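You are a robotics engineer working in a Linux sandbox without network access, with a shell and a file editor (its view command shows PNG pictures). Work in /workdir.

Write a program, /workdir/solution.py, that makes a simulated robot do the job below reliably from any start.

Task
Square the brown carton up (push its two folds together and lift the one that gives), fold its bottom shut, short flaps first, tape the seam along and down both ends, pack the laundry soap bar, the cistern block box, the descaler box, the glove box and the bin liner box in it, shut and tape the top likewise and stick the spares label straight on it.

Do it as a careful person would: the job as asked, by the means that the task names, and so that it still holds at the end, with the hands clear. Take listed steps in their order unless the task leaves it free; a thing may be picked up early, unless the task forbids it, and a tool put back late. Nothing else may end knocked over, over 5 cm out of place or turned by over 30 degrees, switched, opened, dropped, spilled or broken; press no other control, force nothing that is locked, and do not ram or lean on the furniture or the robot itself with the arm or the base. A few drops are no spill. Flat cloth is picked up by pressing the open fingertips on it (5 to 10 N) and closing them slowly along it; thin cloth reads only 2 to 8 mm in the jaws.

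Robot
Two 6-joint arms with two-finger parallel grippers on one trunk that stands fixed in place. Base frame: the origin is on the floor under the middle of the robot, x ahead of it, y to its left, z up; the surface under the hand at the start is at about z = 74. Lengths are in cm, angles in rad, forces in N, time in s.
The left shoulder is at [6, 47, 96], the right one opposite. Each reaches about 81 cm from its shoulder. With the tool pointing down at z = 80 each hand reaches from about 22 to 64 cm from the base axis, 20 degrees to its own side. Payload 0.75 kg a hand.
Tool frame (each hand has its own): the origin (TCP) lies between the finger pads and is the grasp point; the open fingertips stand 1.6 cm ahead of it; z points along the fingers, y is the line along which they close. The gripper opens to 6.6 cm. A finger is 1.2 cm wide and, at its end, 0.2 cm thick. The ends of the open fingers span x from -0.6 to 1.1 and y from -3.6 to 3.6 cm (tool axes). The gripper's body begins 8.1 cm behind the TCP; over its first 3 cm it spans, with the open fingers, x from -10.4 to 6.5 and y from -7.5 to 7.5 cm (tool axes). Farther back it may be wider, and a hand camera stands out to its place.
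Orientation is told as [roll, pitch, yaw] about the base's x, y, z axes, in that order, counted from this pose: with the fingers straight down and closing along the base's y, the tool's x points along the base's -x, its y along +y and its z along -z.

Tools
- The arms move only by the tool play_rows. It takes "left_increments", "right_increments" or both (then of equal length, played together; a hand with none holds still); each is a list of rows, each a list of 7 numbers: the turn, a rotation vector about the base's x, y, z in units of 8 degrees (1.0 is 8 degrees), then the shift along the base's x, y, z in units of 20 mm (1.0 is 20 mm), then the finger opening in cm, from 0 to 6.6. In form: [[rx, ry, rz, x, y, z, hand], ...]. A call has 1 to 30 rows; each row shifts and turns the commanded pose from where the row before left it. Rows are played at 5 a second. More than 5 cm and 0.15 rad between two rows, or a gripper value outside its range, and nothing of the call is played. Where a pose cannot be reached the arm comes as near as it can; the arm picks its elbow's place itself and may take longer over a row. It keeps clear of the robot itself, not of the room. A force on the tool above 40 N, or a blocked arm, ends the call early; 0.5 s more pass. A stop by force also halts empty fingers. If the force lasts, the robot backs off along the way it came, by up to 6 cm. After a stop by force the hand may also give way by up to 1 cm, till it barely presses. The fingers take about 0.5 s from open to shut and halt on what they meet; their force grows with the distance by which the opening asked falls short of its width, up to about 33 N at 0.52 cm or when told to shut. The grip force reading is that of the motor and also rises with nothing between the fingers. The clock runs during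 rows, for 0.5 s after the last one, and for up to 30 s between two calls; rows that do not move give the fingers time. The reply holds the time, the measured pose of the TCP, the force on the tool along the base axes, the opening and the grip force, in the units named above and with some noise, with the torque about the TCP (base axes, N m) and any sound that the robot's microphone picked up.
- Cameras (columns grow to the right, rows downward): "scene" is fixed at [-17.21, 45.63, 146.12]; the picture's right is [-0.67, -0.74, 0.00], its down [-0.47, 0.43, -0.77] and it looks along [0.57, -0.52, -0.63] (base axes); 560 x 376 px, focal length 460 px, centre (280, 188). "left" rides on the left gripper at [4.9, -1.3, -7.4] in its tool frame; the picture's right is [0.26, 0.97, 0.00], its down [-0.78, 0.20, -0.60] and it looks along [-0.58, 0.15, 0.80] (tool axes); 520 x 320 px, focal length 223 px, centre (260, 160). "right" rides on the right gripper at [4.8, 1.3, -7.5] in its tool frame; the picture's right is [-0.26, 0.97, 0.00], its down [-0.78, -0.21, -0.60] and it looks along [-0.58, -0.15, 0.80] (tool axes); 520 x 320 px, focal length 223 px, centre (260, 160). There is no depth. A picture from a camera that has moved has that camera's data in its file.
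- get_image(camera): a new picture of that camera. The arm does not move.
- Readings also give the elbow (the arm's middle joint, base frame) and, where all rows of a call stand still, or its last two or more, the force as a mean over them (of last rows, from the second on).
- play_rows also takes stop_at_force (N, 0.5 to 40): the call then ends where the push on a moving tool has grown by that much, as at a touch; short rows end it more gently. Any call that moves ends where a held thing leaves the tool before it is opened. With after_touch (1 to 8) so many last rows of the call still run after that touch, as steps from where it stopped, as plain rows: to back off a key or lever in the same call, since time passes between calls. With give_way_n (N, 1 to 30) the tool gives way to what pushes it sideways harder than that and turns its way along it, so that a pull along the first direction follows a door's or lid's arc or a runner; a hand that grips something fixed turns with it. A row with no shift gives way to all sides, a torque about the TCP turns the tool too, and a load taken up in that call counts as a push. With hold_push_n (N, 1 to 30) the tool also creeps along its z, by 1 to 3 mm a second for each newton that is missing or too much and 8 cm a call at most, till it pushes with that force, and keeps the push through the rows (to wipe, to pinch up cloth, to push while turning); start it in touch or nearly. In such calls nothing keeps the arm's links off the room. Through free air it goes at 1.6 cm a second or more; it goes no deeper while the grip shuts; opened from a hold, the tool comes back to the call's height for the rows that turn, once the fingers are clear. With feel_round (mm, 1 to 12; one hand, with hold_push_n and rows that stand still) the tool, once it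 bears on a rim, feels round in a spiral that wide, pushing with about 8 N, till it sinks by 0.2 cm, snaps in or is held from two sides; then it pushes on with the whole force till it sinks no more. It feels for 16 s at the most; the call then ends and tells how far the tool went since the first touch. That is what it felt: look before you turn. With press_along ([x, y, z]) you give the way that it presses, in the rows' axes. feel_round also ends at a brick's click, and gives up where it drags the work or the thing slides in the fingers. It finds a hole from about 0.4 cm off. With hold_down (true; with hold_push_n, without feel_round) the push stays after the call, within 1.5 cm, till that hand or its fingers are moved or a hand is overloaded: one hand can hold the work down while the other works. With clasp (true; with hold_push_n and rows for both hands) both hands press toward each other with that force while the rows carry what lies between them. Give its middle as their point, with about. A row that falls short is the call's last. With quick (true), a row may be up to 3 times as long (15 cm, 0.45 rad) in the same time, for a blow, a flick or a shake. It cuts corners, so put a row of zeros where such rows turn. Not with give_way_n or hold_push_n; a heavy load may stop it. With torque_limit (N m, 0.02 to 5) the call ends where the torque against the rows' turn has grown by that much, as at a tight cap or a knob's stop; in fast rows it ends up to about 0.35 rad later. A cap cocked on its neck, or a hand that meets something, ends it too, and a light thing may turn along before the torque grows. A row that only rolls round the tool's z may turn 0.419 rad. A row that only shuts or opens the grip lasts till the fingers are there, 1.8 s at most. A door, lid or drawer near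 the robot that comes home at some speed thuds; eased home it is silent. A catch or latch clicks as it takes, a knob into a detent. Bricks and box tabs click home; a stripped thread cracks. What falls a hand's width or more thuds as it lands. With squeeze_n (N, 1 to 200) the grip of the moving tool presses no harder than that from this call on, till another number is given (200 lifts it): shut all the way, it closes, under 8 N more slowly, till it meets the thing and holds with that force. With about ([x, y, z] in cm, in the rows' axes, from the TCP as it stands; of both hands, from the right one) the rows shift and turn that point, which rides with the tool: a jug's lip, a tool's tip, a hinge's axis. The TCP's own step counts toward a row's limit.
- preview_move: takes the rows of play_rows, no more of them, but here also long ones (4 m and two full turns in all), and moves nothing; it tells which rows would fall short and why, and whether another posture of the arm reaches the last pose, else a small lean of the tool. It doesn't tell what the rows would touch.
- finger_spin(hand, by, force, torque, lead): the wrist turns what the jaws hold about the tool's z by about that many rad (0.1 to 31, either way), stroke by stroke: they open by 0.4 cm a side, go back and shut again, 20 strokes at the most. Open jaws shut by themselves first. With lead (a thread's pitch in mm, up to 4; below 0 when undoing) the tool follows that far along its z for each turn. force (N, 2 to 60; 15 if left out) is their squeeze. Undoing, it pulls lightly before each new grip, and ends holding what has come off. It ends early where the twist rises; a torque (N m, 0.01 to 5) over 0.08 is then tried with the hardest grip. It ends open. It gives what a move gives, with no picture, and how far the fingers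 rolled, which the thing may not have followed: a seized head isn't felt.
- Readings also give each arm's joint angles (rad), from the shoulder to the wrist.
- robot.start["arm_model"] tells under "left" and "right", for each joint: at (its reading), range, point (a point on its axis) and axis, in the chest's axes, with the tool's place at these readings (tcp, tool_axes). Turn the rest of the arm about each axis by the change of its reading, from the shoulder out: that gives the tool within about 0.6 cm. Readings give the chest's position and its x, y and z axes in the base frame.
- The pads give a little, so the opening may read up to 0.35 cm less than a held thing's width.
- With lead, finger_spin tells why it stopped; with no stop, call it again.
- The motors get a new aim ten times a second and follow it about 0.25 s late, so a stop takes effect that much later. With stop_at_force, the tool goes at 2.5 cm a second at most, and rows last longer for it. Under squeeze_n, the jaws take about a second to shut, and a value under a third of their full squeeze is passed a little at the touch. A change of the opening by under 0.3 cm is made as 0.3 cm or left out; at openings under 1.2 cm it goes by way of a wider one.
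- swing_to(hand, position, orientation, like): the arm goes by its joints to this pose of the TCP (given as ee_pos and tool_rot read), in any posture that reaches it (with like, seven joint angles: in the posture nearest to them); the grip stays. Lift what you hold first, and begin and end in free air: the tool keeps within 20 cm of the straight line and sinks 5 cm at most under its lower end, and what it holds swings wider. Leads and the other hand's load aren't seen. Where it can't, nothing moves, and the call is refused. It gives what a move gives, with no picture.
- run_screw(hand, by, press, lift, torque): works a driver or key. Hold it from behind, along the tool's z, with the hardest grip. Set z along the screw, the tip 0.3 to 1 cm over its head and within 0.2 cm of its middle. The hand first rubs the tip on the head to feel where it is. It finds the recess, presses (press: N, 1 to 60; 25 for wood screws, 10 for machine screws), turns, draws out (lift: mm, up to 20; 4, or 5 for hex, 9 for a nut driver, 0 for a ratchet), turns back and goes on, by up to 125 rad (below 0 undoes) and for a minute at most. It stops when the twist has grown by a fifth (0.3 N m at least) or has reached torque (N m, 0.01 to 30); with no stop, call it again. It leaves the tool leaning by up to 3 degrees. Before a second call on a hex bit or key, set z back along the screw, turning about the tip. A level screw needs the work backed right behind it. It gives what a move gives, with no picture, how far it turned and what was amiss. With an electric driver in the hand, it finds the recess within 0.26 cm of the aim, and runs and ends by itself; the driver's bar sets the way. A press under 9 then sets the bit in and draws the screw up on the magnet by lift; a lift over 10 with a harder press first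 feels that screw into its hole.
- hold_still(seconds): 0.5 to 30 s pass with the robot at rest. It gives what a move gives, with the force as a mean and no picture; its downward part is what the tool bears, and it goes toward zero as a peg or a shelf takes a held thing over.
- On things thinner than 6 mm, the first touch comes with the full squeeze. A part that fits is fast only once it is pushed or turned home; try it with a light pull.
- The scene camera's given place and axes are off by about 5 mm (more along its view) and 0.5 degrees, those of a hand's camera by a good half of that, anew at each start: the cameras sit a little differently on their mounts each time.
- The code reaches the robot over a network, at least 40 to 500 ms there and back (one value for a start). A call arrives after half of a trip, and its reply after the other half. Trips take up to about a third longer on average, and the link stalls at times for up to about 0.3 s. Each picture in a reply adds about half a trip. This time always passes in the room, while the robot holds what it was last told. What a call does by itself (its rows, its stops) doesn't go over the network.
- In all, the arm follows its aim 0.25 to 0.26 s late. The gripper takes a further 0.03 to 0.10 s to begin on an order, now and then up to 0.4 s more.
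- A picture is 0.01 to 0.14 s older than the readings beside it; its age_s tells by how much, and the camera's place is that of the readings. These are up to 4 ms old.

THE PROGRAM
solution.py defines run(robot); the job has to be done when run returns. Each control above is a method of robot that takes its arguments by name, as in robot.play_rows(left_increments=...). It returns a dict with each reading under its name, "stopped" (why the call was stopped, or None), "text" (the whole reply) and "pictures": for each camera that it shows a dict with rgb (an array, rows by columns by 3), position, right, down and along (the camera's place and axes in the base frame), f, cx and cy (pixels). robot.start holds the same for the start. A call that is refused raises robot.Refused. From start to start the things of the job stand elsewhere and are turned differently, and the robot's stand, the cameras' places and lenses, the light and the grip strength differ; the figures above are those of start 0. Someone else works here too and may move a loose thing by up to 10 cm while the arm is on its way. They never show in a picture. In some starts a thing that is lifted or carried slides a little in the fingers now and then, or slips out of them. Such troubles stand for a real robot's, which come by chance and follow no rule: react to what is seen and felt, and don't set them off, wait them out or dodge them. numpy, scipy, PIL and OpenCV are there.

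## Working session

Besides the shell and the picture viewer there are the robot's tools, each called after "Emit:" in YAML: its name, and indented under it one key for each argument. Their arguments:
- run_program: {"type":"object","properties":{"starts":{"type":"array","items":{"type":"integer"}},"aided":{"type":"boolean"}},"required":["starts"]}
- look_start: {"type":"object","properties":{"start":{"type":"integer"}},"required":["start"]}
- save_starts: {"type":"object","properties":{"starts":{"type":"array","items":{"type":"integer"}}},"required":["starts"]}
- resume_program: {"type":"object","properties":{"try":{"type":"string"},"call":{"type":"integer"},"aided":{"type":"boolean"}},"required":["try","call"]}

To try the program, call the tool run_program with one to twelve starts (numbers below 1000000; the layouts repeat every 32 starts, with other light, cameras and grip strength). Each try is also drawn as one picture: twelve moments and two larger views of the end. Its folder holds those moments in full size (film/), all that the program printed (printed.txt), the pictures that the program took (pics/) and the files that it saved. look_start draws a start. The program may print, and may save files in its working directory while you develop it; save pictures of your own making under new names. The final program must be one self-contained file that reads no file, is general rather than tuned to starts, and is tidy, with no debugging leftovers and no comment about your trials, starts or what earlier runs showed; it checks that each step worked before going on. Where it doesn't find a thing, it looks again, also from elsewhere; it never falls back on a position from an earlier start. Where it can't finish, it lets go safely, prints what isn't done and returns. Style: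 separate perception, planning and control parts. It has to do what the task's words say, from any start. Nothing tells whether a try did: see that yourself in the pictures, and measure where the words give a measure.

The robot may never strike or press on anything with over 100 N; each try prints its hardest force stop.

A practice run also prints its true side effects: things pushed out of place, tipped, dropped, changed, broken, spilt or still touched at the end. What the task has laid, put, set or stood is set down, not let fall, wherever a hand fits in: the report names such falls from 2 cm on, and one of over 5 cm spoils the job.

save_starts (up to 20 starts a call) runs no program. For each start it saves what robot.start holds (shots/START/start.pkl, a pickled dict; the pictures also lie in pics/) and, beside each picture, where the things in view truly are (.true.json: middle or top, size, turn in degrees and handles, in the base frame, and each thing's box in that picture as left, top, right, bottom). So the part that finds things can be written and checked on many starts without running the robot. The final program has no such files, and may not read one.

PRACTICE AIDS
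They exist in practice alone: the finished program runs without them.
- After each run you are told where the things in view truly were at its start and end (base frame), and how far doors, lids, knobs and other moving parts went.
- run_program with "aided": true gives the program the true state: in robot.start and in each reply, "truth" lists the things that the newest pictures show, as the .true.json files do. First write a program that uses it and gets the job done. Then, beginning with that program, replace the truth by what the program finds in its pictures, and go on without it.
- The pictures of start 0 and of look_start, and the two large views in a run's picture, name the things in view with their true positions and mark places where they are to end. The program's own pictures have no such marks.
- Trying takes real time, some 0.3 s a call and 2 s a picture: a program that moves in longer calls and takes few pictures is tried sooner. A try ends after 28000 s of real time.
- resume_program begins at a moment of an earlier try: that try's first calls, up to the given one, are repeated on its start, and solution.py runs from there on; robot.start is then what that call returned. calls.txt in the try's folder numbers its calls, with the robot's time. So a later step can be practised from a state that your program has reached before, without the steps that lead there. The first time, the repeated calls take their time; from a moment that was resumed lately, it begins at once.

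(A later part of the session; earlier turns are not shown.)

```bash
cd /workdir && sed -n 136,520p src/f_job.py
```

```text
            self.body.move(hand, paths[hand][0], free=True)
            self.body.feel(hand, TABLE)
        self.body.follow({hand: dragged(path, self.arm[hand].want.p[2]) for hand, path in paths.items()}, hold_push_n=8)
        self.body.follow({hand: descent(self.arm[hand].want, 6)[::-1] for hand in paths})

    def place_flat(self):
        """Make room to open the carton, sliding it if need be; gives the plan for opening it."""
        goal = None
        for _ in range(12):
            flat = self.eyes.find_flat()
            option, way, cost = plan_squaring(self.world, self.places["bottom"])
            if cost >= FEASIBLE and (goal is None or alike(flat, goal, 3, 5)):
                goal, slide, _ = plan_sliding(self.world, self.places["bottom"])
            if self.make_room(way if cost < FEASIBLE else slide, *self.reserved):
                continue
            if cost < FEASIBLE:
                return option
            self.slide_flat(goal)
        raise Failure("there is no room to open the carton")

    def square_up(self):
        bed, skew = self.place_flat()
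        keys = squaring_keys(self.world.things[FLAT], bed, skew)
        for hand in HANDS[::-1]:
            self.body.travel(hand, sweep(partial(fold_pose, hand), sum(keys.values(), [])))
        self.work_folds(keys["reach"], free=True)
        self.work_folds(keys["lower"])
        for hand in HANDS:
            self.body.feel_table(hand)
        self.work_folds(keys["ready"])
        self.prise(keys["meet"], keys["prise"])
        self.work_folds(keys["catch"], step=0.25)
        if self.work_folds(keys["bend"]) < fold_distance(keys["bend"][-1]):
            raise Setback("the carton has slipped from between the hands")
        self.body.wait(3)
        self.work_folds(keys["lay"])
        self.work_folds(keys["leave"])
        del self.world.things[FLAT]
        self.eyes.watch(lying_tube(bed))

    def work_folds(self, keys, step=0.8, **options):
        """Take both hands through some keys; gives the distance between their fingertips."""
        self.body.follow(sweep_both(fold_pose, keys, step), **options)
        return np.linalg.norm(self.arm["left"].lowest_tip - self.arm["right"].lowest_tip)

    def prise(self, meet, lift):
        """Push the folds together and lift the right one. It gives only if both are pushed at the height of their creases."""
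        before = self.work_folds(meet)
        for _ in range(4):
            if max(abs(arm.give[2]) for arm in self.arm.values()) < 0.1:
                break
            for arm in self.arm.values():
                arm.learn_height()
            self.work_folds(meet[::-1])
            before = self.work_folds(meet)
        if not 0.35 < before - self.work_folds(lift) < 1.4:
            self.work_folds([key._replace(squeeze=min(key.squeeze, 3)) for key in (meet + lift)[::-1]])
            raise Setback("the carton does not open")

    def pinch(self, reach, onward, needed=True):
        self.body.travel("right", reach + onward)
        self.body.follow({"right": reach}, free=True)
        if not 0.1 < self.body.grip("right", 0) < 0.8 and needed:
            raise Setback("the carton's flap is not between the fingers")

    def carry(self, path, goal):
        """Pinch the carton by a long flap and take it along a path. If it slips out, it lands on the old side or the new one."""
        before, ready = self.world.things[CARTON], shifted(path[0], Z - 6 * path[0].R[:, 2], OPEN)
        self.pinch([ready] + line(ready, path[0]._replace(grip=OPEN)), path)
        with suppress(Setback):
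            self.body.follow({"right": path})
        self.body.grip("right", 3)
        self.body.nudge("right", np.clip(104 - self.arm["right"].at.p[2], 2, 8) * Z)
        if self.eyes.watch(goal, before).R[2] @ goal.R[2] < 0.5:
            raise Setback("the carton has slipped out of the fingers")

    def stand_up(self):
        tube, goal = self.world.things[CARTON], self.places["bottom"]
        self.carry(standing_way(footing(tube, -HALF_WIDTH * tube.across), goal), upturned(goal))

    def shift_carton(self, goal, slack=1.8):
        for _ in range(3):
            carton = self.world.things[CARTON]
            if alike(footing(carton), goal, slack, 2.2 * slack) or carton.flaps[2] > UPRIGHT:
                return
            self.carry(dragging(carton, goal), Carton((*goal.p[:2], carton.p[2]), goal.R, carton.skirt, carton.flaps, carton.shear))

    def tip_over(self):
        before = self.world.things[CARTON]
        rest = upright(41, before.p[1], TABLE, before.yaw)
        keys = tipping_keys(before.rim, rest)
        for hand in HANDS:
            self.body.travel(hand, sweep(partial(clasp_pose, hand), sum(keys.values(), [])))
        for stage in keys:
            self.body.follow(sweep_both(clasp_pose, keys[stage]), free=stage == "reach")
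        if self.eyes.watch(on_end(rest), before).R[2, 2] > 0.5:
            raise Setback("the carton has slipped from between the hands")

    def set_upright(self):
        goal = self.places["packing"]
        self.carry(righting(footing(self.world.things[CARTON]), goal), on_bottom(goal))

    # Shutting and taping

    def shutting(self, side, bend, lean):
        return [(f"fold the near {side} flap", partial(self.fold_short_flap, side, -1, bend)),
                (f"fold the far {side} flap", partial(self.fold_short_flap, side, 1, bend)),
                (f"fold and tape the long {side} flaps", partial(self.shut_and_tape, side, lean)),
                ("lay the tape gun down", self.return_gun)]

    def shut_and_tape(self, side, lean):
        self.shift_carton(self.places[side])
        self.shut_long_flaps()
        step_aside = [long_flap_path(self.world.things[CARTON], "left", "aside")]
        self.attempt(partial(self.tape_seam, lean, step_aside), ["right"])
        self.body.rest("left")

    def fold_short_flap(self, side, end, bend):
        """A flap that has been bent before need not be pinched: the fingers push it on."""
        self.shift_carton(self.places[side], 1.8 if end < 0 else 4)
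        carton, flap = self.world.things[CARTON], int(end > 0)
        paths = short_flap_paths(carton, end, bend)
        self.pinch(paths["reach"], paths["over"] + paths["back"], needed=not carton.flaps[flap])
        carton.flaps[flap] = UPRIGHT
        self.body.follow({"right": paths["over"]})
        self.body.wait(6)
        if carton.rim.into(self.arm["right"].lowest_tip)[2] > 0:
            raise Setback("a short flap does not fold")
        self.body.follow({"right": paths["back"]})
        carton.flaps[flap] = 65
        self.eyes.watch()

    def shut_long_flaps(self):
        """Fold the left flap while the right hand keeps the short ones down, then the right; the left hand holds both."""
        def path(hand, *stages):
            return long_flap_path(self.world.things[CARTON], hand, *stages)
        carton = self.world.things[CARTON]
        wedging = wedge_paths(carton) if carton.flaps[2] < UPRIGHT else {}
        if wedging:
            self.body.travel("right", wedging["reach"] + wedging["in"])
            self.body.follow({"right": wedging["reach"]}, free=True)
        self.body.travel("left", path("left", "draw", "crease", "hold", "both", "aside"))
        if wedging:
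            self.body.follow({"right": wedging["in"]})
        self.body.follow({"left": path("left", "draw")})
        if wedging:
            self.body.follow({"right": wedging["out"]})
        self.body.follow({"left": path("left", "crease")})
        self.body.wait(4)
        self.body.follow({"left": path("left", "hold")})
        self.world.things[CARTON].flaps[[0, 1, 3]] = 90
        self.eyes.watch(hands=["right"])
        self.body.travel("right", path("right", "draw", "crease", "hold"))
        self.body.follow({"right": path("right", "draw", "crease")})
        self.body.wait(4)
        self.body.follow({"right": path("right", "hold")})
        self.body.follow({"left": path("left", "both")})
        self.body.nudge("right", 6 * Z - 4 * Y)
        self.world.things[CARTON].flaps[:] = 90
        self.eyes.watch(hands=["right"])

    def move_gun(self, path_of, choose, squeeze=200):
        """Grip the gun and follow path_of(gun, choose(gun)); gives where it lay and the choice."""
        def paths(*given):
            return advance(path_of(*given)[0]._replace(grip=5)), path_of(*given)
        gun, choice = self.approach(GUN, "right", paths, choose)
        if abs(self.body.grip("right", 0, squeeze_n=squeeze) - 2.1) > 0.4:
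            raise Setback("the tape gun is not between the fingers")
        self.body.follow({"right": path_of(gun, choice)})
        return gun, choice

    def leave_gun(self, lying):
        self.release("right", 5)
        self.world.things[GUN] = lying
        self.body.nudge("right", 8 * Z)

    def fetch_gun(self, home):
        gun, how = self.move_gun(lambda gun, how: gun_hoisting(gun, *how), partial(plan_fetching, self.world, home), 12)
        arm, down = self.arm["right"], fetching_paths(gun, home, *how)[1]
        arm.bear(arm.at.into(arm.at.p + span((-6, -6, -27), (6, 6, -9)).surface()), GUN_WEIGHT)
        self.body.travel("right", down, [GUN])
        self.body.follow({"right": down})
        self.leave_gun(home)

    def settle_gun(self, turn_for):
        """See to it that the gun lies at its place, and turn it there by turn_for(gun)."""
        home = self.places[GUN]
        if not alike(self.eyes.find(GUN, "right"), home, 5, 45):
            self.fetch_gun(home)
            self.eyes.watch(hands=["right"])
            if not alike(self.eyes.find(GUN, "right"), home, 5, 45):
                raise Setback("the tape gun does not lie at its place")
        if turn_for(self.world.things[GUN]):
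            self.leave_gun(gun_turned(*self.move_gun(gun_turning, turn_for)))

    def turn_gun_back(self):
        def turn_for(gun):
            angle = wrap(self.places[GUN].yaw - gun.yaw)
            return angle * (abs(angle) > 20)
        self.settle_gun(turn_for)
        self.body.rest("right")

    def take_gun(self):
        def hold_for(gun):
            if gun_turn(gun):
                raise Setback("the tape gun does not lie as it did")
            return GUN_IN_TOOL
        self.settle_gun(gun_turn)
        gun, arm = self.move_gun(gun_raising, hold_for)[0], self.arm["right"]
        arm.bear(GUN_IN_TOOL.out(GUN_BODY), GUN_WEIGHT)
        self.gun_held, self.put_back["right"] = GUN_IN_TOOL, partial(self.lower_gun, gun)
        self.body.nudge("right", 8 * Z)
        self.put_back["right"] = partial(self.lay_gun, gun, arm.q)
        self.body.drive("right", gun_swing(), 0)

    def check_gun(self):
        """See that the gun is still in the hand and, unless it is canted between the jaws, whether it has slid there."""
        arm = self.arm["right"]
        if abs(arm.opening - 2.2) > 0.5:
            raise Setback("the tape gun has slipped out of the fingers")
        if arm.opening < 2.25:
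            views = [self.eyes.view(camera) for camera in ("right", "scene")]
            self.gun_held = find_held(gun_shape, arm.at, GUN_IN_TOOL, views, 0.5) or self.gun_held
        arm.bear(self.gun_held.out(GUN_BODY), GUN_WEIGHT, self.gun_held.out(ROLLER))

    def return_gun(self):
        if "right" in self.put_back:
            self.put_back["right"]()
        self.eyes.watch()

    def lay_gun(self, home, over_home):
        arm, (outside, taping) = self.arm["right"], gun_swing()
        self.body.nudge("right", np.clip(self.world.things[CARTON].rim.p[2] + 10 - arm.at.out(arm.load)[:, 2].min(), 0, 10) * Z)
        self.body.travel("right", [Pose(*forward("right", taping)[:2], 0)], [GUN], taping)
        if not self.body.drive("right", [taping, outside, over_home], 0):
            raise Setback("the right arm is held up on its way")
        self.put_back["right"] = partial(self.lower_gun, home)
        self.lower_gun(home)

    def lower_gun(self, home):
        self.check_gun()
        down = gun_lowering(home, self.gun_held, self.arm["right"].q)
        self.body.move("right", down[0], free=True)
        self.body.follow({"right": down})
        self.leave_gun(home)

    def tape_seam(self, lean, step_aside):
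        """Lay a strip; halfway, the holding hand takes the path that is left in `step_aside`.

        A strip with a gap is laid anew, with the roller a little to one side where the gap was.
        """
        self.take_gun()
        self.check_gun()
        rim, misses = self.world.things[CARTON].rim, dict.fromkeys(LEAST_RIPS, 0)
        self.body.travel("right", taping_path(rim, GUN_IN_TOOL, sum(taping_keys(rim, lean, {}).values(), [])), [GUN])
        while max(misses.values()) < 5:
            self.check_gun()
            if not alike(self.gun_held, GUN_IN_TOOL, 3, 13):
                raise Setback("the tape gun has slid in the fingers")
            keys = taping_keys(rim, lean, {stage: (0, -0.8, 0.8)[n % 3] for stage, n in misses.items()})
            for stage, stroke in keys.items():
                if stage in ("far half", "near end"):
                    self.check_gun()
                if stage == "near half" and step_aside:
                    self.body.follow({"left": step_aside.pop()})
                if self.roll(rim, stroke) < LEAST_RIPS.get(stage, -1):
                    break
            else:
                self.body.nudge("left", 7 * Z + 3 * Y)
                return
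            caught = np.linalg.norm(self.arm["right"].give) > 3
            self.roll(rim, taping_return(keys, stage))
            if caught:
                raise Setback("the roller has caught on the carton")
            misses[stage] += 1
        raise Failure("the tape does not stick")

    def roll(self, rim, keys):
        """Take the gun through some keys; gives the number of rips heard, or -1 if the tape snapped before its end.

        The holding hand takes up the roller's push on an end wall.
        """
        stroke, hold, along = taping_path(rim, self.gun_held, keys), self.arm["left"].want, rim.R[:, 0]
        paths, pushes = {"right": stroke}, [pose.push @ along for pose in stroke]
        if np.abs(pushes).max() > 2:
            paths["left"] = [hold._replace(push=hold.push - push * along - abs(push) * Z) for push in np.clip(pushes, -3, 3)]
        self.body.heard = ""
        self.body.follow(paths)
        if abs(keys[-1].along) > 14:
            self.body.settle("right")
        return -1 if "snap" in self.body.heard and keys[-1].height > -3 else self.body.heard.split("snap")[0].count("rip")

    # The label

    def stick_label(self):
        goal = label_place(self.world.things[CARTON].rim)
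        if LABEL in self.world.things:
            self.lay_label(goal)
        for hand, path in (("left", label_paths(goal)["hold"]), ("right", rubbing_paths(goal)["rub"])):
            if np.linalg.norm(self.arm[hand].at.p - path[0].p) > 8:
                self.body.travel(hand, descent(path[0], 6) + path)
            self.body.follow({hand: path})
        self.body.nudge("left", 6 * Z)

    def lay_label(self, goal):
        """Peel the label off its feeder and tack it down."""
        arm = self.arm["left"]
        self.body.rest("right")
        self.eyes.find(LABEL, "left")
        label = self.approach(LABEL, "left", lambda at, _: (label_paths(at)["reach"], label_paths(at)["peel"]))[0]
        self.body.grip("left", 0)
        self.body.follow({"left": label_paths(label)["peel"]})
        laying, rubbing = label_paths(goal), rubbing_paths(goal)
        arm.bear(span((-4, -5, 0), (4, 5, 12)).surface())
        self.body.travel("left", descent(laying["lay"][0], 4) + laying["lay"] + laying["leave"], [LABEL])
        self.body.move("left", laying["lay"][0])
        views = self.eyes.tour("right", overhead_poses("right", goal.out((2, -6, 5))), 2) + [self.eyes.view("scene")]
        seen = find_held(band_shape, arm.at, LABEL_IN_TOOL, views, 0.3)
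        if not seen:
            raise Setback("the label is not in the fingers")
        if not alike(seen, LABEL_IN_TOOL, 1.5, 6):
            laying = {stage: regripped(path, LABEL_IN_TOOL, seen) for stage, path in laying.items()}
        arm.bear()
        del self.world.things[LABEL]
        self.body.travel("right", sum(rubbing.values(), []))
        self.body.follow({"left": laying["lay"]})
        self.body.follow({"right": rubbing["tack"]})
        self.body.grip("left", 1.5)
        self.body.follow({"left": laying["leave"]})

    def inspect(self):
        rim = self.eyes.watch().rim
        self.body.rest("left")
        views = self.eyes.tour("right", overhead_poses("right", rim.p), 2)
        self.body.rest("right")
        label = find_label(views + [self.eyes.view("scene")], WALL + 0.45, CARD)
        if not label or not alike(label, rim, HALF_WIDTH - LABEL_WIDTH / 2 + 1, 8):
            raise Failure("the label does not lie straight on the carton")

    # Setbacks

    def attempt(self, step, hands=HANDS):
        for _ in range(3):
            try:
                return step()
            except Setback as setback:
                print(f"Trying again: {setback}.")
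                self.let_go(hands)
                if CARTON in self.world.things:
                    self.eyes.watch(hands=hands)
        step()

    def let_go(self, hands=HANDS):
        """Put down what the hands hold and take them clear."""
        for hand in hands:
            arm = self.arm[hand]
            if hand in self.put_back and self.body.grip(hand, 0) > 1:
                self.put_back[hand]()
            self.release(hand, arm.grip if arm.push.any() else min(OPEN, arm.opening + 2))
            self.body.nudge(hand, 5 * Z - 3 * arm.want.R[:, 2])
        for hand in hands:
            self.body.rest(hand)


def run(robot):
    job = Job(robot)
    steps = job.steps()
    try:
        while steps:
            job.attempt(steps[0][1])
            steps.pop(0)
    except (Failure, robot.Refused) as failure:
        print(f"Given up: {failure}. Not done: {'; '.join(name for name, _ in steps)}.")
        with suppress(Failure, robot.Refused):
            job.let_go()
    else:
        print("The carton is packed, taped and labelled.")
```

```bash
cd /workdir && grep -n "def item_reach" -A14 src/d_plan.py; grep -n "^def line" -A12 src/*.py | head -30;  sed -n '/^337 STEP/,/STEP 10/p' runs/148_start82/log.txt | cut -c1-200
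```

```text
249:def item_reach(item, ahead, tilt, turn):
250-    """Down to where the fingers stand on either side of a thing that lies flat."""
251-    R = item.R @ rot(Z, turn)
252-    tool = R @ rot(Y, -tilt) @ DOWN
253-    return advance(Pose(item.p + R @ vec(ahead, 0, item.size[2] / 2 - BITE) - TIP * tool[:, 2], tool, OPEN))
254-
255-
256-def packing_pose(x, tilt, y, height, lean, grip):
257-    """Carton frame, on the table: the fingertips at a place in the open carton."""
258-    R = rot(X, -lean) @ rot(Y, -tilt) @ DOWN
259-    return Pose(vec(x, y, height) - TIP * R[:, 2], R, grip)
260-
261-
262-def packing_paths(floor, name):
263-    """By stages: in over the flap on the hand's side, down until the thing's lower edge is on the floor, and out."""
src/a_geometry.py:90:def line(a, b, step=1.5, turn=0.08):
src/a_geometry.py-91-    """Poses from a (left out) to b."""
src/a_geometry.py-92-    w = to_rotvec(b.R @ a.R.T)
src/a_geometry.py-93-    n = int(np.ceil(max(np.linalg.norm(b.p - a.p) / step, np.linalg.norm(w) / turn,
src/a_geometry.py-94-                        np.linalg.norm(b.push - a.push) / 4, 1e-6)))
src/a_geometry.py-95-    return [Pose(a.p + (b.p - a.p) * t, from_rotvec(w * t) @ a.R, b.grip, a.push + (b.push - a.push) * t)
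src/a_geometry.py-96-            for t in np.arange(1, n + 1) / n]
src/a_geometry.py-97-
src/a_geometry.py-98-
src/a_geometry.py-99-def descent(pose, height):
src/a_geometry.py-100-    return [shifted(pose, height * Z)] + line(shifted(pose, height * Z), pose)
src/a_geometry.py-101-
src/a_geometry.py-102-
337 STEP 9
337 pack laundry
   c 349 5 (36.1 -4.7 -5) sh3 [0 0 0 4] e[ 0.2  0.  -0. ] y-3.0 bb90 fb90 lb90 rb90 lw89
   none 355 laundry soap bar 3
   none 383 laundry soap bar 3
   none 408 laundry soap bar 11
   none 413 laundry soap bar 3
   g 446 laundry e(0.4 0.0 0) -> e(0.3 -0.2 4)
   g 448 laundry e(0.3 -0.2 4) -> e(0.6 -0.4 0)
   in lau[ 5.5 -5.2  2.4]-4
459 STEP 10
```

```bash
cd /workdir && grep -n "def advance" -A5 src/a_geometry.py; ls runs/148_start82/pics | awk -F_ '$1>=350 && $1<=446' | tr '\n' ' '; cat dev/v; grep -n "def find_item" -B2 -A22 src/b_things.py
```

```text
103:def advance(pose, distance=8):
104-    """Up to a pose along the fingers, so that the hand's camera sees where they go."""
105-    start = shifted(pose, -distance * pose.R[:, 2])
106-    return [start] + line(start, pose)
107-
108-
358_right.json 358_right.png 360_right.json 360_right.png 362_left.json 362_left.png 364_left.json 364_left.png 365_scene.json 365_scene.png 375_right.json 375_right.png 377_right.json 377_right.png 379_left.json 379_left.png 381_left.json 381_left.png 382_scene.json 382_scene.png 385_right.json 385_right.png 387_right.json 387_right.png 389_right.json 389_right.png 391_left.json 391_left.png 393_left.json 393_left.png 394_scene.json 394_scene.png 397_left.json 397_left.png 399_left.json 399_left.png 400_scene.json 400_scene.png 402_left.json 402_left.png 404_left.json 404_left.png 406_left.json 406_left.png 409_left.json 409_left.png 411_left.json 411_left.png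 413_left.json 413_left.png 415_left.json 415_left.png 417_left.json 417_left.png 419_left.json 419_left.png 422_left.json 422_left.png 423_scene.json 423_scene.png 425_left.json 425_left.png 427_left.json 427_left.png 428_scene.json 428_scene.png 430_left.json 430_left.png 432_left.json 432_left.png 434_left.json 434_left.png 437_left.json 437_left.png 440_left.json 440_left.png 442_left.json 442_left.png 445_left.json 445_left.png #!/usr/bin/env python3
"""v [cols] [scale] [slice] : montage of the pictures of the newest run (hand pictures turned upright)"""
import sys,glob,os,json
sys.path.insert(0,'/workdir/dev')
from mont import mont
from PIL import Image
run=os.environ.get('RUN')
run=sorted(glob.glob(f'/workdir/runs/{run}*'))[-1] if run else max(glob.glob('/workdir/runs/*'),key=lambda d:int(os.path.basename(d).split('_')[0]))
f=sorted([x for x in glob.glob(run+'/pics/*.png') if '/000_' not in x],key=lambda x:int(os.path.basename(x).split('_')[0]))
cols=int(sys.argv[1]) if len(sys.argv)>1 else 3; sc=float(sys.argv[2]) if len(sys.argv)>2 else 1
if len(sys.argv)>3:
    a=sys.argv[3]
    if ':' in a: f=eval('f['+a+']')
    elif a.isalpha(): f=[x for x in f if a in os.path.basename(x)]
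    elif '-' in a: lo,hi=map(int,a.split('-')); f=[x for x in f if lo<=int(os.path.basename(x).split('_')[0])<=hi]
    else: f=[x for x in f if int(os.path.basename(x).split('_')[0]) in eval('['+a+']')]
ims=[]
for x in f:
    i=Image.open(x).convert('RGB')
    j=x[:-4]+'.json'
    if os.path.exists(j) and json.load(open(j))['down'][2]>0: i=i.rotate(180)
    ims.append(i)
print(run,len(f))
mont(ims,'/workdir/v/a.png',cols,sc,[os.path.basename(x) for x in f])
99-
100-
101:def find_item(name, views):
102-    def lying(x, y, yaw):
103-        return Block((x, y, TABLE + item.size[2] / 2), rot(Z, yaw), item.size)
104-    item = ITEMS[name]
105-    place = patch(views, item.colour, item.size[2], 5)
106-    guesses = [(*upright(*place, yaw).out(-0.5 * Y)[:2], yaw) for yaw in range(0, 360, 30)]
107-    fit = best_fit(lambda eye, *values: item_shape(item, eye, lying(*values)), from_above(views, place), guesses, (1, 1, 8), 8)
108-    vivid = Fit(lambda eye: item_shape(item, eye, lying(*fit.values), item.colour.saturation), fit.views, ())
109-    return lying(*fit.values) if fit.support > 0.45 and vivid.support > 0.2 else None
110-
111-
112-def area_inside(carton, colour, view):
113-    """How many square cm of a colour a view shows in the open carton."""
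114-    points = grid(carton, np.arange(-HALF_LENGTH, HALF_LENGTH, 0.5), np.arange(-HALF_WIDTH, HALF_WIDTH, 0.5)) - 1.5 * Z
115-    return np.count_nonzero(view.sample(view.evidence(colour), points) > 0.2) / 4
116-
117-
118-def find_flat(views):
119-    """The flat carton's frame on the table. Its x points from the fold with the short wall on top to the other one."""
120-    outline = corners(FLAT_SIZE * (-0.5, -0.5, 0), FLAT_SIZE * (0.5, 0.5, 0.9))
121-    place = patch(views, CARD, 1, 25)
122-    views, guesses = from_above(views, place), [(*place[:2], yaw) for yaw in range(0, 180, 15)]
123-    fit = best_fit(lambda eye, x, y, yaw: {CARD: [upright(x, y, TABLE, yaw).out(outline)]}, views, guesses, (1, 1, 3), 2)
```

```bash
cd /workdir && grep -n "STEP\|none\|  g " runs/148_start82/log.txt | sed -n 1,60p | cut -c1-150; cat dev/S.py | head -60; sed -n 1,99p src/b_things.py
```

```text
1:0 STEP 0
3:52 STEP 1
15:135 STEP 2
19:152 STEP 3
22:168 STEP 4
25:184 STEP 5
41:272 STEP 6
44:301 STEP 7
46:320 STEP 8
49:337 STEP 9
52:   none 355 laundry soap bar 3
53:   none 383 laundry soap bar 3
54:   none 408 laundry soap bar 11
55:   none 413 laundry soap bar 3
56:   g 446 laundry e(0.4 0.0 0) -> e(0.3 -0.2 4)
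57:   g 448 laundry e(0.3 -0.2 4) -> e(0.6 -0.4 0)
59:459 STEP 10
62:   g 482 cistern e(0.5 -0.1 -1) -> e(0.7 -0.3 -0)
64:492 STEP 11
67:   g 515 descale e(0.5 -0.2 1) -> e(0.7 -0.4 -1)
69:527 STEP 12
73:559 STEP 13
77:593 STEP 14
82:624 STEP 15
85:640 STEP 16
100:720 STEP 17
103:751 STEP 18
105:   g 760 label e(0.5 -0.2 1) -> e(0.7 -0.3 1)
106:   g 762 label e(0.7 -0.3 1) -> e(0.8 -0.4 -2)
107:784 STEP 19
110:803 STEP 20
import glob,pickle,time,sys,json,os
exec(''.join(open(f).read() for f in sorted(glob.glob('/workdir/src/[a-f]*_*.py'))))
np.set_printoptions(precision=2,suppress=True,linewidth=200)
def things(n):
    T={}
    for c in ('left','right','scene'): T.update({t['name']:t for t in json.load(open(f'/workdir/shots/{n}/pics/000_{c}.true.json'))['things']})
    return T
def flat_of(n):
    t=things(n)['brown carton inside']; R=rot(Z,t['yaw']); return Frame(vec(*t['top'][:2],74)+R@vec(8.5,4.8,0),R)
def replies(run):
    f=open(sorted(glob.glob(f'/workdir/runs/{run}*'))[-1]+'/replies.pkl','rb'); Rs=[]
    try:
        while 1: Rs.append({**(Rs[-1] if Rs else {}),**pickle.load(f)})
    except EOFError: return Rs
def cal10():
    C=Calibration(); C.offset={'right':np.radians([-.99,-.12,.15,3.49,-.5,-.76]),'left':np.radians([-1.54,-.11,-.39,4.38,2.31,-3.63])}; C.foot={'right':vec(-.09,-.36,.03),'left':vec(.37,.17,-.05)}; return C
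def run_view(run,name,C=None):
    from PIL import Image
    f=sorted(glob.glob(f'/workdir/runs/{run}*'))[-1]+'/pics/'+name; j=json.load(open(f+'.json')); j['rgb']=np.array(Image.open(f+'.png').convert('RGB')); cam=name.split('_')[1]; q=None
    if cam!='scene':
        def d(r):
            R=Rotation.from_euler('xyz',r[cam+'_tool_rot']).as_matrix()@DOWN; return np.linalg.norm(R@camera_mount(cam).p+r[cam+'_ee_pos']-j['position'])
        q=np.delete(min(replies(run),key=d)[cam+'_joint angles'],2)
    v=View(cam,j,q); return C.correct(v) if C else v
def rectify(v,o,u,w,nu,nw,s=20):
    g=np.mgrid[0:nw*s,0:nu*s]/s; P=o+g[1][...,None]*u+g[0][...,None]*w; m=v.project(P).astype(np.float32); return cv2.remap(v.rgb,m[...,0],m[...,1],cv2.INTER_LINEAR)
def show(ims,cols=3,sc=1,names=None):
    sys.path.insert(0,'/workdir/dev'); from mont import mont; from PIL import Image
    mont([Image.fromarray(np.ascontiguousarray(i)) for i in ims],'/workdir/v/a.png',cols,sc,names or ['']*len(ims))
COL={'laundry soap bar':(230,200,0),'cistern block box':(0,80,220),'descaler box':(0,160,60),'glove box':(240,100,160),'bin liner box':(130,60,190),'label feeder':(60,60,60),'spares label':(170,170,170),'red tape gun':(220,0,0)}
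def blocks_of(n):
    T=things(n); B={k:Block(t['centre'],rot(Z,t['yaw']),t['size']) for k,t in T.items() if 'tilt' in t and 'brown carton' not in k}
    if 'label feeder' not in B and 'spares label' in B: l=B['spares label']; B['label feeder']=Block(l.out((0,2.5,-3.75)),l.R,(12,11.8,7.5))
    return B
def top_map(B,s=3):
    im=np.full((70*s,130*s,3),255,np.uint8); px=lambda P:np.round(np.c_[(55-P[:,1])*s,(85-P[:,0])*s]).astype(np.int32)
    for x in range(20,85,10): cv2.line(im,(0,(85-x)*s),(130*s,(85-x)*s),(225,225,225) if x!=40 else (190,190,190))
    for y in range(-70,55,10): cv2.line(im,((55-y)*s,0),((55-y)*s,70*s),(225,225,225) if y else (190,190,190))
    for k,b in B.items():
        P=px(b.out(np.array([(1,1,0),(1,-1,0),(-1,-1,0),(-1,1,0)])*b.size/2))
        cv2.fillPoly(im,[P],COL[k]) if k in COL else cv2.polylines(im,[P],True,(150,90,30) if 'flat' in k else (0,0,0))
    return im,px
class W0:
    table=74
    def __init__(s,n): s.things=blocks_of(n)
def start_views(n):
    s=pickle.load(open(f'/workdir/shots/{n}/start.pkl','rb'))
    return {c:View(c,p,None if c=='scene' else np.delete(s[c+'_joint angles'],2)) for c,p in s['pictures'].items()}
def survey(s):
    """calibrated survey views, truth, calibration, track points"""
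    f=sorted(glob.glob(f'/workdir/runs/*_start{s}/views.pkl'))[-1]; D,T=pickle.load(open(f,'rb')); V=[View(n,p,q) for n,q,p in D]
    hid={h:finger_mask([v for v in V if v.name==h]) for h in HANDS}
    if not os.path.exists(f+'.cal'):
        t=time.time(); C,n,tr,miss=calibrate(V,hid); print(s,n,'t',round(time.time()-t,1),'median miss',np.median(miss).round(2),np.bincount(tr.owner[miss<1]))
        for h in HANDS: print('  ',h,np.degrees(C.offset[h]),C.foot[h],C.mount[h].p)
        pickle.dump(({k:(m.p,m.R) for k,m in C.mount.items()},C.foot,C.offset,tr.points[np.unique(tr.track[miss<1])]),open(f+'.cal','wb'))
    m,foot,off,pts=pickle.load(open(f+'.cal','rb')); C=Calibration(); C.mount={k:Frame(*a) for k,a in m.items()}; C.foot,C.offset=foot,off
    for v in V: v.hidden=hid.get(v.name)
    return [C.correct(v) for v in V],T,C,pts
SURV=sorted({int(f.split('start')[1].split('/')[0]) for f in glob.glob('/workdir/runs/*/views.pkl')})


# ======================================================================
# Perception: things, found by laying their coloured shapes over the pictures
# ======================================================================

TABLE = 74.0
PLATFORM = span((-30, -65, 76.8), (17.7, 65, 83))
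CARD, RED, TEAL = Colour(34, 11, 0.2), Colour(2, 12, 0.25), Colour(190, 14, 0.09)
COLOURED, BLACK = Colour(0, 180, 0.13), Colour(0, -1, 0)

Item = namedtuple("Item", "size hand colour")
ITEMS = {"laundry soap bar": Item((9.5, 5.2, 3.4), "left", Colour(54, 11, 0.33)),
         "cistern block box": Item((9.8, 5.0, 3.0), "left", Colour(220, 16, 0.22)),
         "descaler box": Item((8.2, 4.4, 3.6), "left", Colour(145, 25, 0.17)),
         "glove box": Item((10.5, 5.0, 3.8), "right", Colour(332, 18, 0.15)),
         "bin liner box": Item((11.0, 4.4, 4.0), "right", Colour(268, 22, 0.15))}
FLAT, CARTON, GUN, LABEL, FEEDER, LEAFLET = "flat carton", "carton", "tape gun", "label", "label feeder", "leaflet"
HALF_LENGTH, HALF_WIDTH, WALL, FLAP = 12.2, 8.7, 10.6, 8.3
UPRIGHT = 15
FLAT_SIZE = vec(40.7, 27.7, 1.0)
LABEL_LENGTH, LABEL_WIDTH, FEEDER_HEIGHT = 11.4, 7.6, 7.5


def corners(low, high):
    return np.array(list(product(*zip(low, high))), float)


def grid(frame, xs, ys):
    return frame.out(np.stack(np.meshgrid(xs, ys, [0.0], indexing="ij"), -1)[:, :, 0])


def table_colour(views):
    """What the grey table looks like to one camera."""
    points = grid(upright(0, 0, TABLE, 0), np.arange(24, 56), np.arange(-64, 56))
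    seen = np.vstack([view.sample(view.rgb, points).reshape(-1, 3) for view in views])
    seen = seen[seen.min(1) > 0]
    return np.median(seen[seen[:, 2] >= 0.8 * np.percentile(seen[:, 2], 92)], axis=0)


class Fit:
    """A shape laid over some views. shape(eye, *values) gives, by colour, the convex outlines seen from the eye."""

    def __init__(self, shape, views, values):
        self.shape, self.views, self.values = shape, views, vec(*values)
        self.pixels = np.concatenate([view.covered(*part) for view in views for part in shape(view.p, *values).items()])
        self.score = self.pixels.sum()

    @property
    def support(self):
        """The share of the shape's visible pixels that have its colour; low if hardly any are visible."""
        return np.count_nonzero(self.pixels > 0.2) / (np.count_nonzero(np.abs(self.pixels) > 0.2) + 60)

    def refined(self, steps, fineness=0.05):
        steps = vec(*steps)
        found = optimize.minimize(lambda u: -Fit(self.shape, self.views, self.values + u * steps).score, 0 * steps,
                                  method="Nelder-Mead", options={"initial_simplex": np.eye(len(steps) + 1, len(steps)),
                                                                 "xatol": fineness, "fatol": np.inf})
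        return Fit(self.shape, self.views, self.values + found.x * steps)


def best_fit(shape, views, guesses, steps, keep=4):
    def score(fit):
        return fit.score
    rough = sorted((Fit(shape, views, guess) for guess in guesses), key=score)[-keep:]
    return max((fit.refined(steps, 0.15) for fit in rough), key=score).refined(-0.5 * vec(*steps))


def steepness(view, points):
    return (view.p - points)[..., 2] / np.linalg.norm(view.p - points, axis=-1)


def survey_map(views, colour, height):
    """A grid at some height over the table, and each view's vote for a colour at its points."""
    points = grid(upright(0, 0, TABLE + height, 0), np.arange(12, 84, 0.5), np.arange(-84, 72, 0.5))
    return points, np.array([view.sample(view.evidence(colour), points) * steepness(view, points) ** 3 for view in views])


def patch(views, colour, height, width):
    """Where the views agree on a patch of some colour and width at some height over the table."""
    points, votes = survey_map(views, colour, height)
    share = np.maximum(votes, 0).sum(0) / (np.abs(votes).sum(0) + 1)
    middle, around = (ndimage.gaussian_filter(share, size * width, mode="constant") for size in (0.6, 2.4))
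    return points.reshape(-1, 3)[np.argmax(middle - 2 * around)]


def from_above(views, place):
    """The views that look down on a place most steeply."""
    least = 0.7 * max(steepness(view, place) for view in views)
    return [view for view in views if steepness(view, place) > least]


def item_shape(item, eye, frame, saturation=0.08):
    """A small box is coloured but for a band along its top and one of its ends. Glare may make it pale."""
    half, colour = vec(*item.size) / 2, item.colour._replace(saturation=saturation)
    faces = [(Z, (-1, -0.45, 1), (1, 1, 1)), (X, (1, -1, -1), (1, 1, 1)),
             (Y, (-1, 1, -1), (1, 1, 1)), (-Y, (-1, -1, -1), (1, -1, 1))]
    return {colour: [frame.out(half * corners(low, high)) for normal, low, high in faces if frame.into(eye) / half @ normal > 1]}
```

```bash
cd /workdir && RUN=148_start82 dev/v 3 1 397-400
```

```text
/workdir/runs/148_start82 3
```

View /workdir/v/a.png

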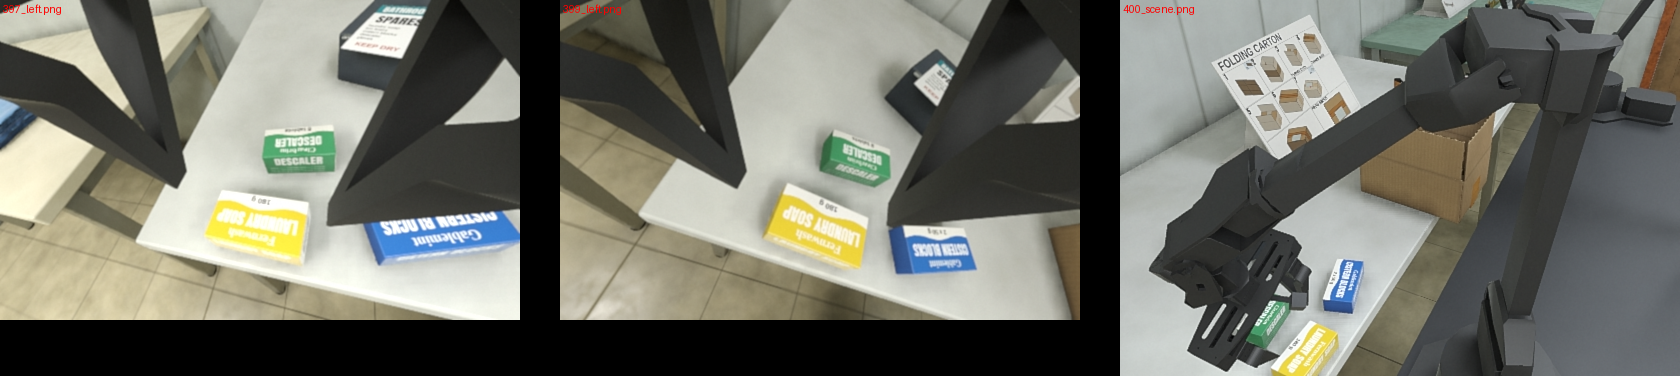

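```bash
cd /workdir && sed -n 60,140p dev/S.py; cat src/dev.py
```

```text
SURV=sorted({int(f.split('start')[1].split('/')[0]) for f in glob.glob('/workdir/runs/*/views.pkl')})
def balanced(V):
    W={c:table_colour([v for v in V if v.name==c]) for c in {v.name for v in V}}
    return [v.balance(W[v.name]) for v in V]
def true_frames(T):
    F={n:Block(T[n]['centre'],rot(Z,T[n]['yaw']),T[n]['size']) for n in ITEMS}
    t=T['brown carton inside']; R=rot(Z,t['yaw']); F['flat']=Frame(vec(*t['top'][:2],74)+R@vec(8.5,4.8,0),R)
    t=T['red tape gun']; R=rot(Z,t['yaw']); F['gun']=Frame(t['handles'][0]+R@vec(7.25,0,0),R)
    t=T['spares label']; F['label']=upright(*t['centre'],t['yaw']+90); return F
def overlay(fit,views=None,col=(0,0,255)):
    ims=[]
    for v in views or fit.views:
        im=v.rgb.copy()
        for c,O in fit.shape(v.p,*fit.values).items():
            for o in O:
                if v.into(o)[:,2].min()>1: cv2.polylines(im,[cv2.convexHull(np.int32(16*v.project(o)))],True,col,1,cv2.LINE_AA,4)
        ims.append(im if v.name=='scene' else im[::-1,::-1])
    return ims
def world_of(n):
    d=pickle.load(open('/workdir/dev/lay.pkl','rb'))[n]; w=World(); g=list(d['gun']); g[3]=g[3] if abs(g[3])<25 else 8
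    L=upright(*d['leaf'][:2],74,d['leaf'][2]).frame(Frame((-10,0,0),rot(Y,30))).block(span((0,-23,-1),(10,23,31)))
    w.things={FLAT:upright(*d['flat']),GUN:upright(*g),LEAFLET:L,FEEDER:upright(*d['label']),LABEL:upright(*d['label']),**{k:Block(c,rot(Z,y),ITEMS[k].size) for k,(c,y) in d['items'].items()}}
    ys=[f.p[1] for f in w.things.values()]; w.table=span((29.5 if n in (13,14,16,18) else 24.8 if n in (0,2,3,5,6,15,19,22,23,29) else 20,min(ys)-22,0),(100,max(max(ys)+6,48),148)); return w
def world_map(w,extra=(),s=3):
    im=np.full((75*s,135*s,3),255,np.uint8); px=lambda P:np.round(np.c_[(58-P[:,1])*s,(85-P[:,0])*s]).astype(np.int32)
    for P,c in extra:
        for p in px(P[P[:,2]<78.5]): cv2.circle(im,p.tolist(),0,c)
    for k in w.things:
        for b in w.bulk(k):
            H=cv2.convexHull(px(b.surface(50))); cv2.fillPoly(im,[H],COL[k]) if k in COL else cv2.polylines(im,[H],True,(150,90,30) if k==FLAT else (200,0,0) if k==GUN else (0,0,0))
    return im
def why(w,x): return f'[f{x.freedom:.2f} h{x.headroom:.1f} '+' '.join(f'{k[:7]}{x.gap(B):.1f}' for k,B in [('plat',[PLATFORM])]+[(k,w.bulk(k)) for k in w.things if k not in x.ignore] if x.gap(B)<1.3)+']'
def hh(hand,path,other,opose):
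    """least gap between two arms"""
    qo=max(postures(other,opose),key=lambda q:q[4]); c,r=body_balls(other,qo,opose.grip); g=[]
    for q0 in entries(hand,path):
        g.append(round(min((cdist(a,c)-r-b[:,None]).min() for a,b in (body_balls(hand,q,p.grip) for q,p in zip(track(hand,path,q0),path))),1))
    return g
import io,zlib
class _U(pickle.Unpickler):
    def persistent_load(s,n): return globals().get(n)
def rundir(run): return sorted(glob.glob(f'/workdir/runs/{run}*'))[-1]
def fits(run,kind=None,ns=None):
    """(n,kind,data,T)"""
    from PIL import Image
    d=rundir(run); P=sorted([x for x in glob.glob(d+'/pics/*.png') if '/000_' not in x],key=lambda x:int(os.path.basename(x).split('_')[0])); f=open(d+'/fits.pkl','rb'); g=[l for l in open(d+'/calls.txt')][-(len(replies(run))-1):]; P=P[-sum('get_image' in l for l in g):]
    try:
        while 1:
            n,k,b=pickle.load(f)
            if (kind and not (k in kind if not isinstance(kind,str) else k.startswith(kind))) or (ns and n not in ns): continue
            data,T,W=_U(io.BytesIO(zlib.decompress(b))).load()
            for v in data[0]:
                assert v.name in P[v.k-1],(v.name,P[v.k-1]); v.rgb=np.array(Image.open(P[v.k-1]).convert('RGB')); v.balance(W[v.name])
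            yield n,k,data,T
    except EOFError: pass
def state(run,k):
    f=open(rundir(run)+'/states.pkl','rb')
    while 1:
        n,s=pickle.load(f)
        if n==k: return _U(io.BytesIO(zlib.decompress(s))).load()
def ev(v,c):
    e=np.dstack([np.uint8(127+127*v.evidence(c))]*3); return e if v.name=='scene' else e[::-1,::-1]
def tape_map(V,T,s=8):
    """unrolled strip: near wall | top | far wall, from the best view of each"""
    f,b=T['brown carton'],T['brown carton back wall']; rim=upright(*(vec(*f['centre'])+b['centre'])/2+5.5*Z,wrap(f['yaw'],180)); ims=[]
    for o,u,n,L in (((-12.35,6,-10),Z,-X,10),((-12.5,6,0),X,Z,25),((12.35,6,0),-Z,X,10)):
        c=rim.out(vec(*o)+u*L/2-6*Y); v=max(V,key=lambda v:unit(v.p-c)@(rim.R@n)); ims+=[rectify(v,rim.out(o),rim.R@u,-rim.R[:,1],L,12,s),np.zeros((12*s,2,3),np.uint8)]
    return np.hstack(ims)

# ---- dev ----
import builtins, pickle, time, sys, io, base64, zlib, functools
np.set_printoptions(precision=2,suppress=True,linewidth=200)
_L=open('log.txt','w')
def print(*a): builtins.print(*[round(float(x),2) if isinstance(x,(float,np.floating)) else x for x in a],file=_L,flush=True)
def dbg(*a): print('   .',_spy.n,*a)
_S=open('replies.pkl','wb'); _K=open('states.pkl','wb'); _F=open('fits.pkl','wb')
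class _P(pickle.Pickler):
    def persistent_id(s,o):
        if isinstance(o,type) and o.__module__==Frame.__module__: return o.__name__
        if isinstance(o,Spy): return '_spy'
class _U(pickle.Unpickler):
    def persistent_load(s,n): return globals()[n]
def _dumps(o): f=io.BytesIO(); _P(f).dump(o); return zlib.compress(f.getvalue(),1)
View.__getstate__=lambda v:{**v.__dict__,'known':{},'hsv':None,'rgb':None}
View.__copy__=lambda v:(o:=object.__new__(View),o.__dict__.update(v.__dict__))[0]
class Spy:
    def __init__(s,r):
        global _spy; _spy=s; s.r=r; s.start=r.start; s.Refused=r.Refused; s.T={}; s.n=FROM; s.np=0; s.job=None; s.note(r.start)
    def save(s): pickle.dump((s.n,_dumps((s.job,s.T))),_K); _K.flush()
    def note(s,o):
        s.new={t['name']:dict(t,n=s.n) for t in o.get('truth') or []}; s.T.update(s.new)
        pickle.dump({k:v for k,v in o.items() if k!='pictures'},_S); _S.flush()
    def __getattr__(s,k):
        def f(**kw):
            try: o=getattr(s.r,k)(**kw)
            except s.Refused as e: print('  ! refused',s.n,k,str(e)[:150]); raise
            s.n+=1; s.note(o); s.np+=k=='get_image'
            if k!='get_image':
                e=[l[:200] for l in o['text'].split('\n') if l and not l.startswith(('left_','right_','chest','clock','left joints','right joints','stops so')) and 'squeeze' not in l and set(l.replace(',','').split())-{'heard:','rip','snap'}]
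                if e: print('  !',s.n,e)
            return o
        return f
def pic(*cams):
    return [_spy.job.eyes.view(c) for c in cams or ('scene',)]
def fr(f): return None if f is None else f'({f.p[0]:.1f} {f.p[1]:.1f} {f.yaw:.0f})'
def true_of(name):
    T=_spy.T
    if name in ITEMS and name in T: return upright(*T[name]['centre'],T[name]['yaw'])
    if name==FLAT: t=T['brown carton inside']; R=rot(Z,t['yaw']); return Frame(vec(*t['top'][:2],74)+R@vec(8.5,4.8,0),R)
    if name==GUN and 'red tape gun' in T: g=T['red tape gun']; R=rot(Z,g['yaw'])@rot(X,180*(g['tilt']>170)); return Frame(g['handles'][0]+R@vec(7.25,0,0),R)
    if name==LABEL and 'spares label' in T: t=T['spares label']; return upright(*t['centre'],t['yaw']+90)
def err(name,f):
    t=true_of(name)
    return '' if t is None or f is None else f'e({f.p[0]-t.p[0]:.1f} {f.p[1]-t.p[1]:.1f} {wrap(f.yaw-t.yaw):.0f})'
def hinges():
    return ' '.join(''.join(w[0] for w in n.split()[2:4])+f"{t['now']:.0f}" for n,t in sorted(_spy.T.items(),key=lambda a:a[0].split()[3:]+a[0].split()) if 'now' in t and abs(t['now'])>2.5 and 'right wall' not in n and 'back wall' not in n)
def carton_true():
    g=lambda n:_spy.T.get('brown carton'+n); P=[p for p in ((g(''),g(' back wall')),(g(' left wall'),g(' right wall'))) if None not in p]
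    if P: a,b=max(P,key=lambda p:min(p[0]['n'],p[1]['n'])); return (vec(*a['centre'])+b['centre'])/2
def _wrap(cls,name,before=None,after=None):
    f=getattr(cls,name) if cls else globals()[name]
    @functools.wraps(f)
    def g(*a,**k):
        if before: before(*a,**k)
        o=f(*a,**k)
        if after: after(o,*a,**k)
        return o
    setattr(cls,name,g) if cls else globals().__setitem__(name,g)
def _step(name):
    def before(s,*a,**k): _spy.save(); print(_spy.n,name,*[x[:7] if isinstance(x,str) else x for x in a if isinstance(x,(str,int,float,np.number))])
    _wrap(Job,name,before)
for _n in STEPS:
    if hasattr(Job,_n): _step(_n)
def _rec(kind,*data): pickle.dump((_spy.n,kind,_dumps((data,_spy.T,_spy.job.eyes.white))),_F); _F.flush()
_wrap(Body,'picture',after=lambda v,*a:setattr(v,'k',_spy.np))
def _found(o,s,name,*a,**k):
    t=true_of(name)
    if t is not None and not alike(Frame((*o.p[:2],t.p[2]),o.R),t,.8,3) or VERB or name==FLAT: print('   f',_spy.n,name[:7],fr(o),err(name,o))
_wrap(Eyes,'find',after=_found)
def _finder(name,f):
    def g(views):
        o=f(views); _rec(name,views,o)
        if o is None: print('   none',_spy.n,name,len(views))
        return o
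    return g
Eyes.FINDERS={n:_finder(n,f) for n,f in Eyes.FINDERS.items()}
_wrap(Eyes,'survey',after=lambda o,s:print('  ','edge',round(s.world.near_edge,1),*[n[:3]+fr(f)+err(n,f) for n,f in s.world.things.items() if n not in (FEEDER,*ITEMS)]))
def _carton(o,guess,views):
    _rec('carton',views,o,guess); t=carton_true()
    print('   c',_spy.n,len(views),*(('none',t) if o is None else (fr(footing(o)),f'sh{o.shear:.0f}',o.flaps.round().astype(int),'' if t is None else f'e{(o.p-t).round(1)} y{_spy.T["brown carton"]["yaw"]}')),hinges())
_wrap(None,'find_carton',after=_carton)
def _held(o,shape,tool,held,views,*a):
    _rec('held',views,o,tool,held)
    if o is None or not alike(o,held,1.,8) or VERB: print('   h',_spy.n,o and ((o.p-held.p).round(1),round(np.degrees(to_rotvec(o.R@held.R.T)[1]))))
_wrap(None,'find_held',after=_held)
_wrap(Job,'roll',after=lambda o,s,rim,k:print('   r',_spy.n,k[-1][0],o,'snap'*s.body.heard.count('snap'),rim.into(s.arm['right'].at.out(s.arm['right'].contact)).round(1),true_roller().round(1),np.linalg.norm(s.arm['right'].give).round(1)))
def _near(o,shape,frame,views):
    n=next((k for k,f in SHAPES.items() if f is shape),'?'); _rec('near '+n,views,o,frame); t=true_of(n)
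    if o is None or t is not None and not alike(Frame((*o.p[:2],t.p[2]),o.R),t,.7,3) or VERB: print('   g',_spy.n,n[:7],err(n,frame),'->',o and err(n,o))
_wrap(None,'find_near',after=_near)
def _wf(o,s,k,**kw): k[-1].squeeze>=3 and print('   w',_spy.n,f"{k[-1].opening} a{o:.2f} h{_spy.T['brown carton left wall']['now']}",*[f"{a.give[2]:.2f}" for a in s.arm.values()])
_wrap(Job,'work_folds',after=_wf)
_fl=find_label
def find_label(views,*a):
    o=_fl(views,*a); _rec('stuck',views,o); print('   L',fr(o),err(LABEL,o)); return o
def inside():
    F=upright(*carton_true()[:2],74,wrap(_spy.T['brown carton']['yaw'],180))
    return ' '.join(f"{n[:3]}{F.into(t['centre']).round(1)}{wrap(t['yaw']-F.yaw,180):.0f}"+(f"t{t['tilt']}" if t['tilt'] else '') for n,t in _spy.T.items() if n in ITEMS and np.abs(F.into(t['centre'])[:2]).max()<12)
_wrap(Job,'pack',after=lambda *a:print('   in',inside()))
_wrap(None,'area_inside',after=lambda o,c,col,v:(_rec('inside',[v],c),2<o<15 and print('   none? area',_spy.n,o)))
def _tails(o,s):
    c=s.world.things[CARTON]; V=sum((s.eyes.tour('right',end_poses(c.rim,e),1) for e in (1,-1)),[]); _rec('tails',V,c)
_wrap(Job,'return_gun',after=_tails)
def job(robot):
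    r=Spy(robot)
    r.job=N=Job(r)
    if STATE:
        r.job,r.T=_U(io.BytesIO(zlib.decompress(base64.b64decode(STATE)))).load(); O=r.job
        for o,n in ((O,N),(O.body,N.body),(O.eyes,N.eyes),(O.world,N.world),*((O.arm[h],N.arm[h]) for h in HANDS)): o.__dict__={**n.__dict__,**o.__dict__}
    return r.job
def true_rim():
    T=_spy.T; f,b=T['brown carton'],T['brown carton back wall']; return upright(*(vec(*f['centre'])+b['centre'])/2+5.3*Z,wrap(f['yaw'],180))
def true_roller():
    rim=true_rim(); t=_spy.T['red tape gun']; c,h=vec(*t['centre']),vec(*t['handles'][0]); n=-rim.R[:,1]
    u=rot(n,-np.degrees(np.arctan2(1.8,9.3)))@unit(c-h); n=unit(n-u*(n@u)); return rim.into(Frame(h+7.25*u,np.column_stack([u,np.cross(n,u),n])).out(ROLLER))
def true_gun():
    rim=true_rim(); t=_spy.T['red tape gun']; c,h=vec(*t['centre']),vec(*t['handles'][0]); n=-rim.R[:,1]
    u=rot(n,-np.degrees(np.arctan2(1.8,9.3)))@unit(c-h); n=unit(n-u*(n@u)); return Frame(h+7.25*u,np.column_stack([u,np.cross(n,u),n]))
def gun_state():
    a=_spy.job.arm['right']; g=_spy.T['red tape gun']; h,c=a.at.into(g['handles'][0]),a.at.into(g['centre']); d=c-h
    return f"h{h.round(1)} sw{15-np.degrees(np.arctan2(d[2],d[0])):.0f} pry{np.degrees(np.arcsin(d[1]/np.linalg.norm(d)))+11:.1f} o{a.opening} F{a.force.round()}"
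def true_lean():
    g=true_gun(); return np.degrees(np.arcsin(g.R[:,0]@true_rim().R[:,0]))
def pieces(J,rim,keys,step=1.0):
    K=[keys[0]]
    for a,b in zip(keys,keys[1:]): K+=[Roll(*k) for k in np.linspace(a,b,2+int(np.hypot(a[0]-b[0],a[1]-b[1])/step-.01))[1:]]
    hold,along=J.arm['left'].want,rim.R[:,0]
    for a,b in zip(K,K[1:]):
        stroke=taping_path(rim,J.gun_held,[a,b]); P=[np.clip(p.push@along,-3,3)*(abs(b.along)>13) for p in stroke]
        J.body.heard=''; J.body.follow({'right':stroke,'left':[hold._replace(push=hold.push-p*along-abs(p)*Z) for p in P]})
        print(' ',_spy.n,*vec(b.along,b.aside,b.height,b.push_along,b.push_up,b.cant).round(1),repr(J.body.heard),true_roller().round(1),f'L{true_lean():.0f}',gun_state())
def to_far_end(J,lean):
    J.take_gun(); J.check_gun(); rim=J.world.things[CARTON].rim; K=taping_keys(rim,lean,{})
    J.body.travel("right", taping_path(rim, GUN_IN_TOOL, sum(K.values(), [])), [GUN]); J.check_gun(); J.roll(rim,K['reach']); _spy.save(); print(_spy.n,'saved',J.body.reply['right_grip_force'])
    return rim,K
def end_poses(rim, end):
    """Poses from which the right hand's camera sees the near (-1) or far (1) end wall."""
    eyes = (((21, -12, 9), -120), ((21, -17, 9), -80)) if end > 0 else (((-24, -12, 8), 0), ((-22, -8, 11), 0))
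    return [gaze("right", rim.out(eye), rim.out((end * HALF_LENGTH, 0, -5)), spin) for eye, spin in eyes]
```

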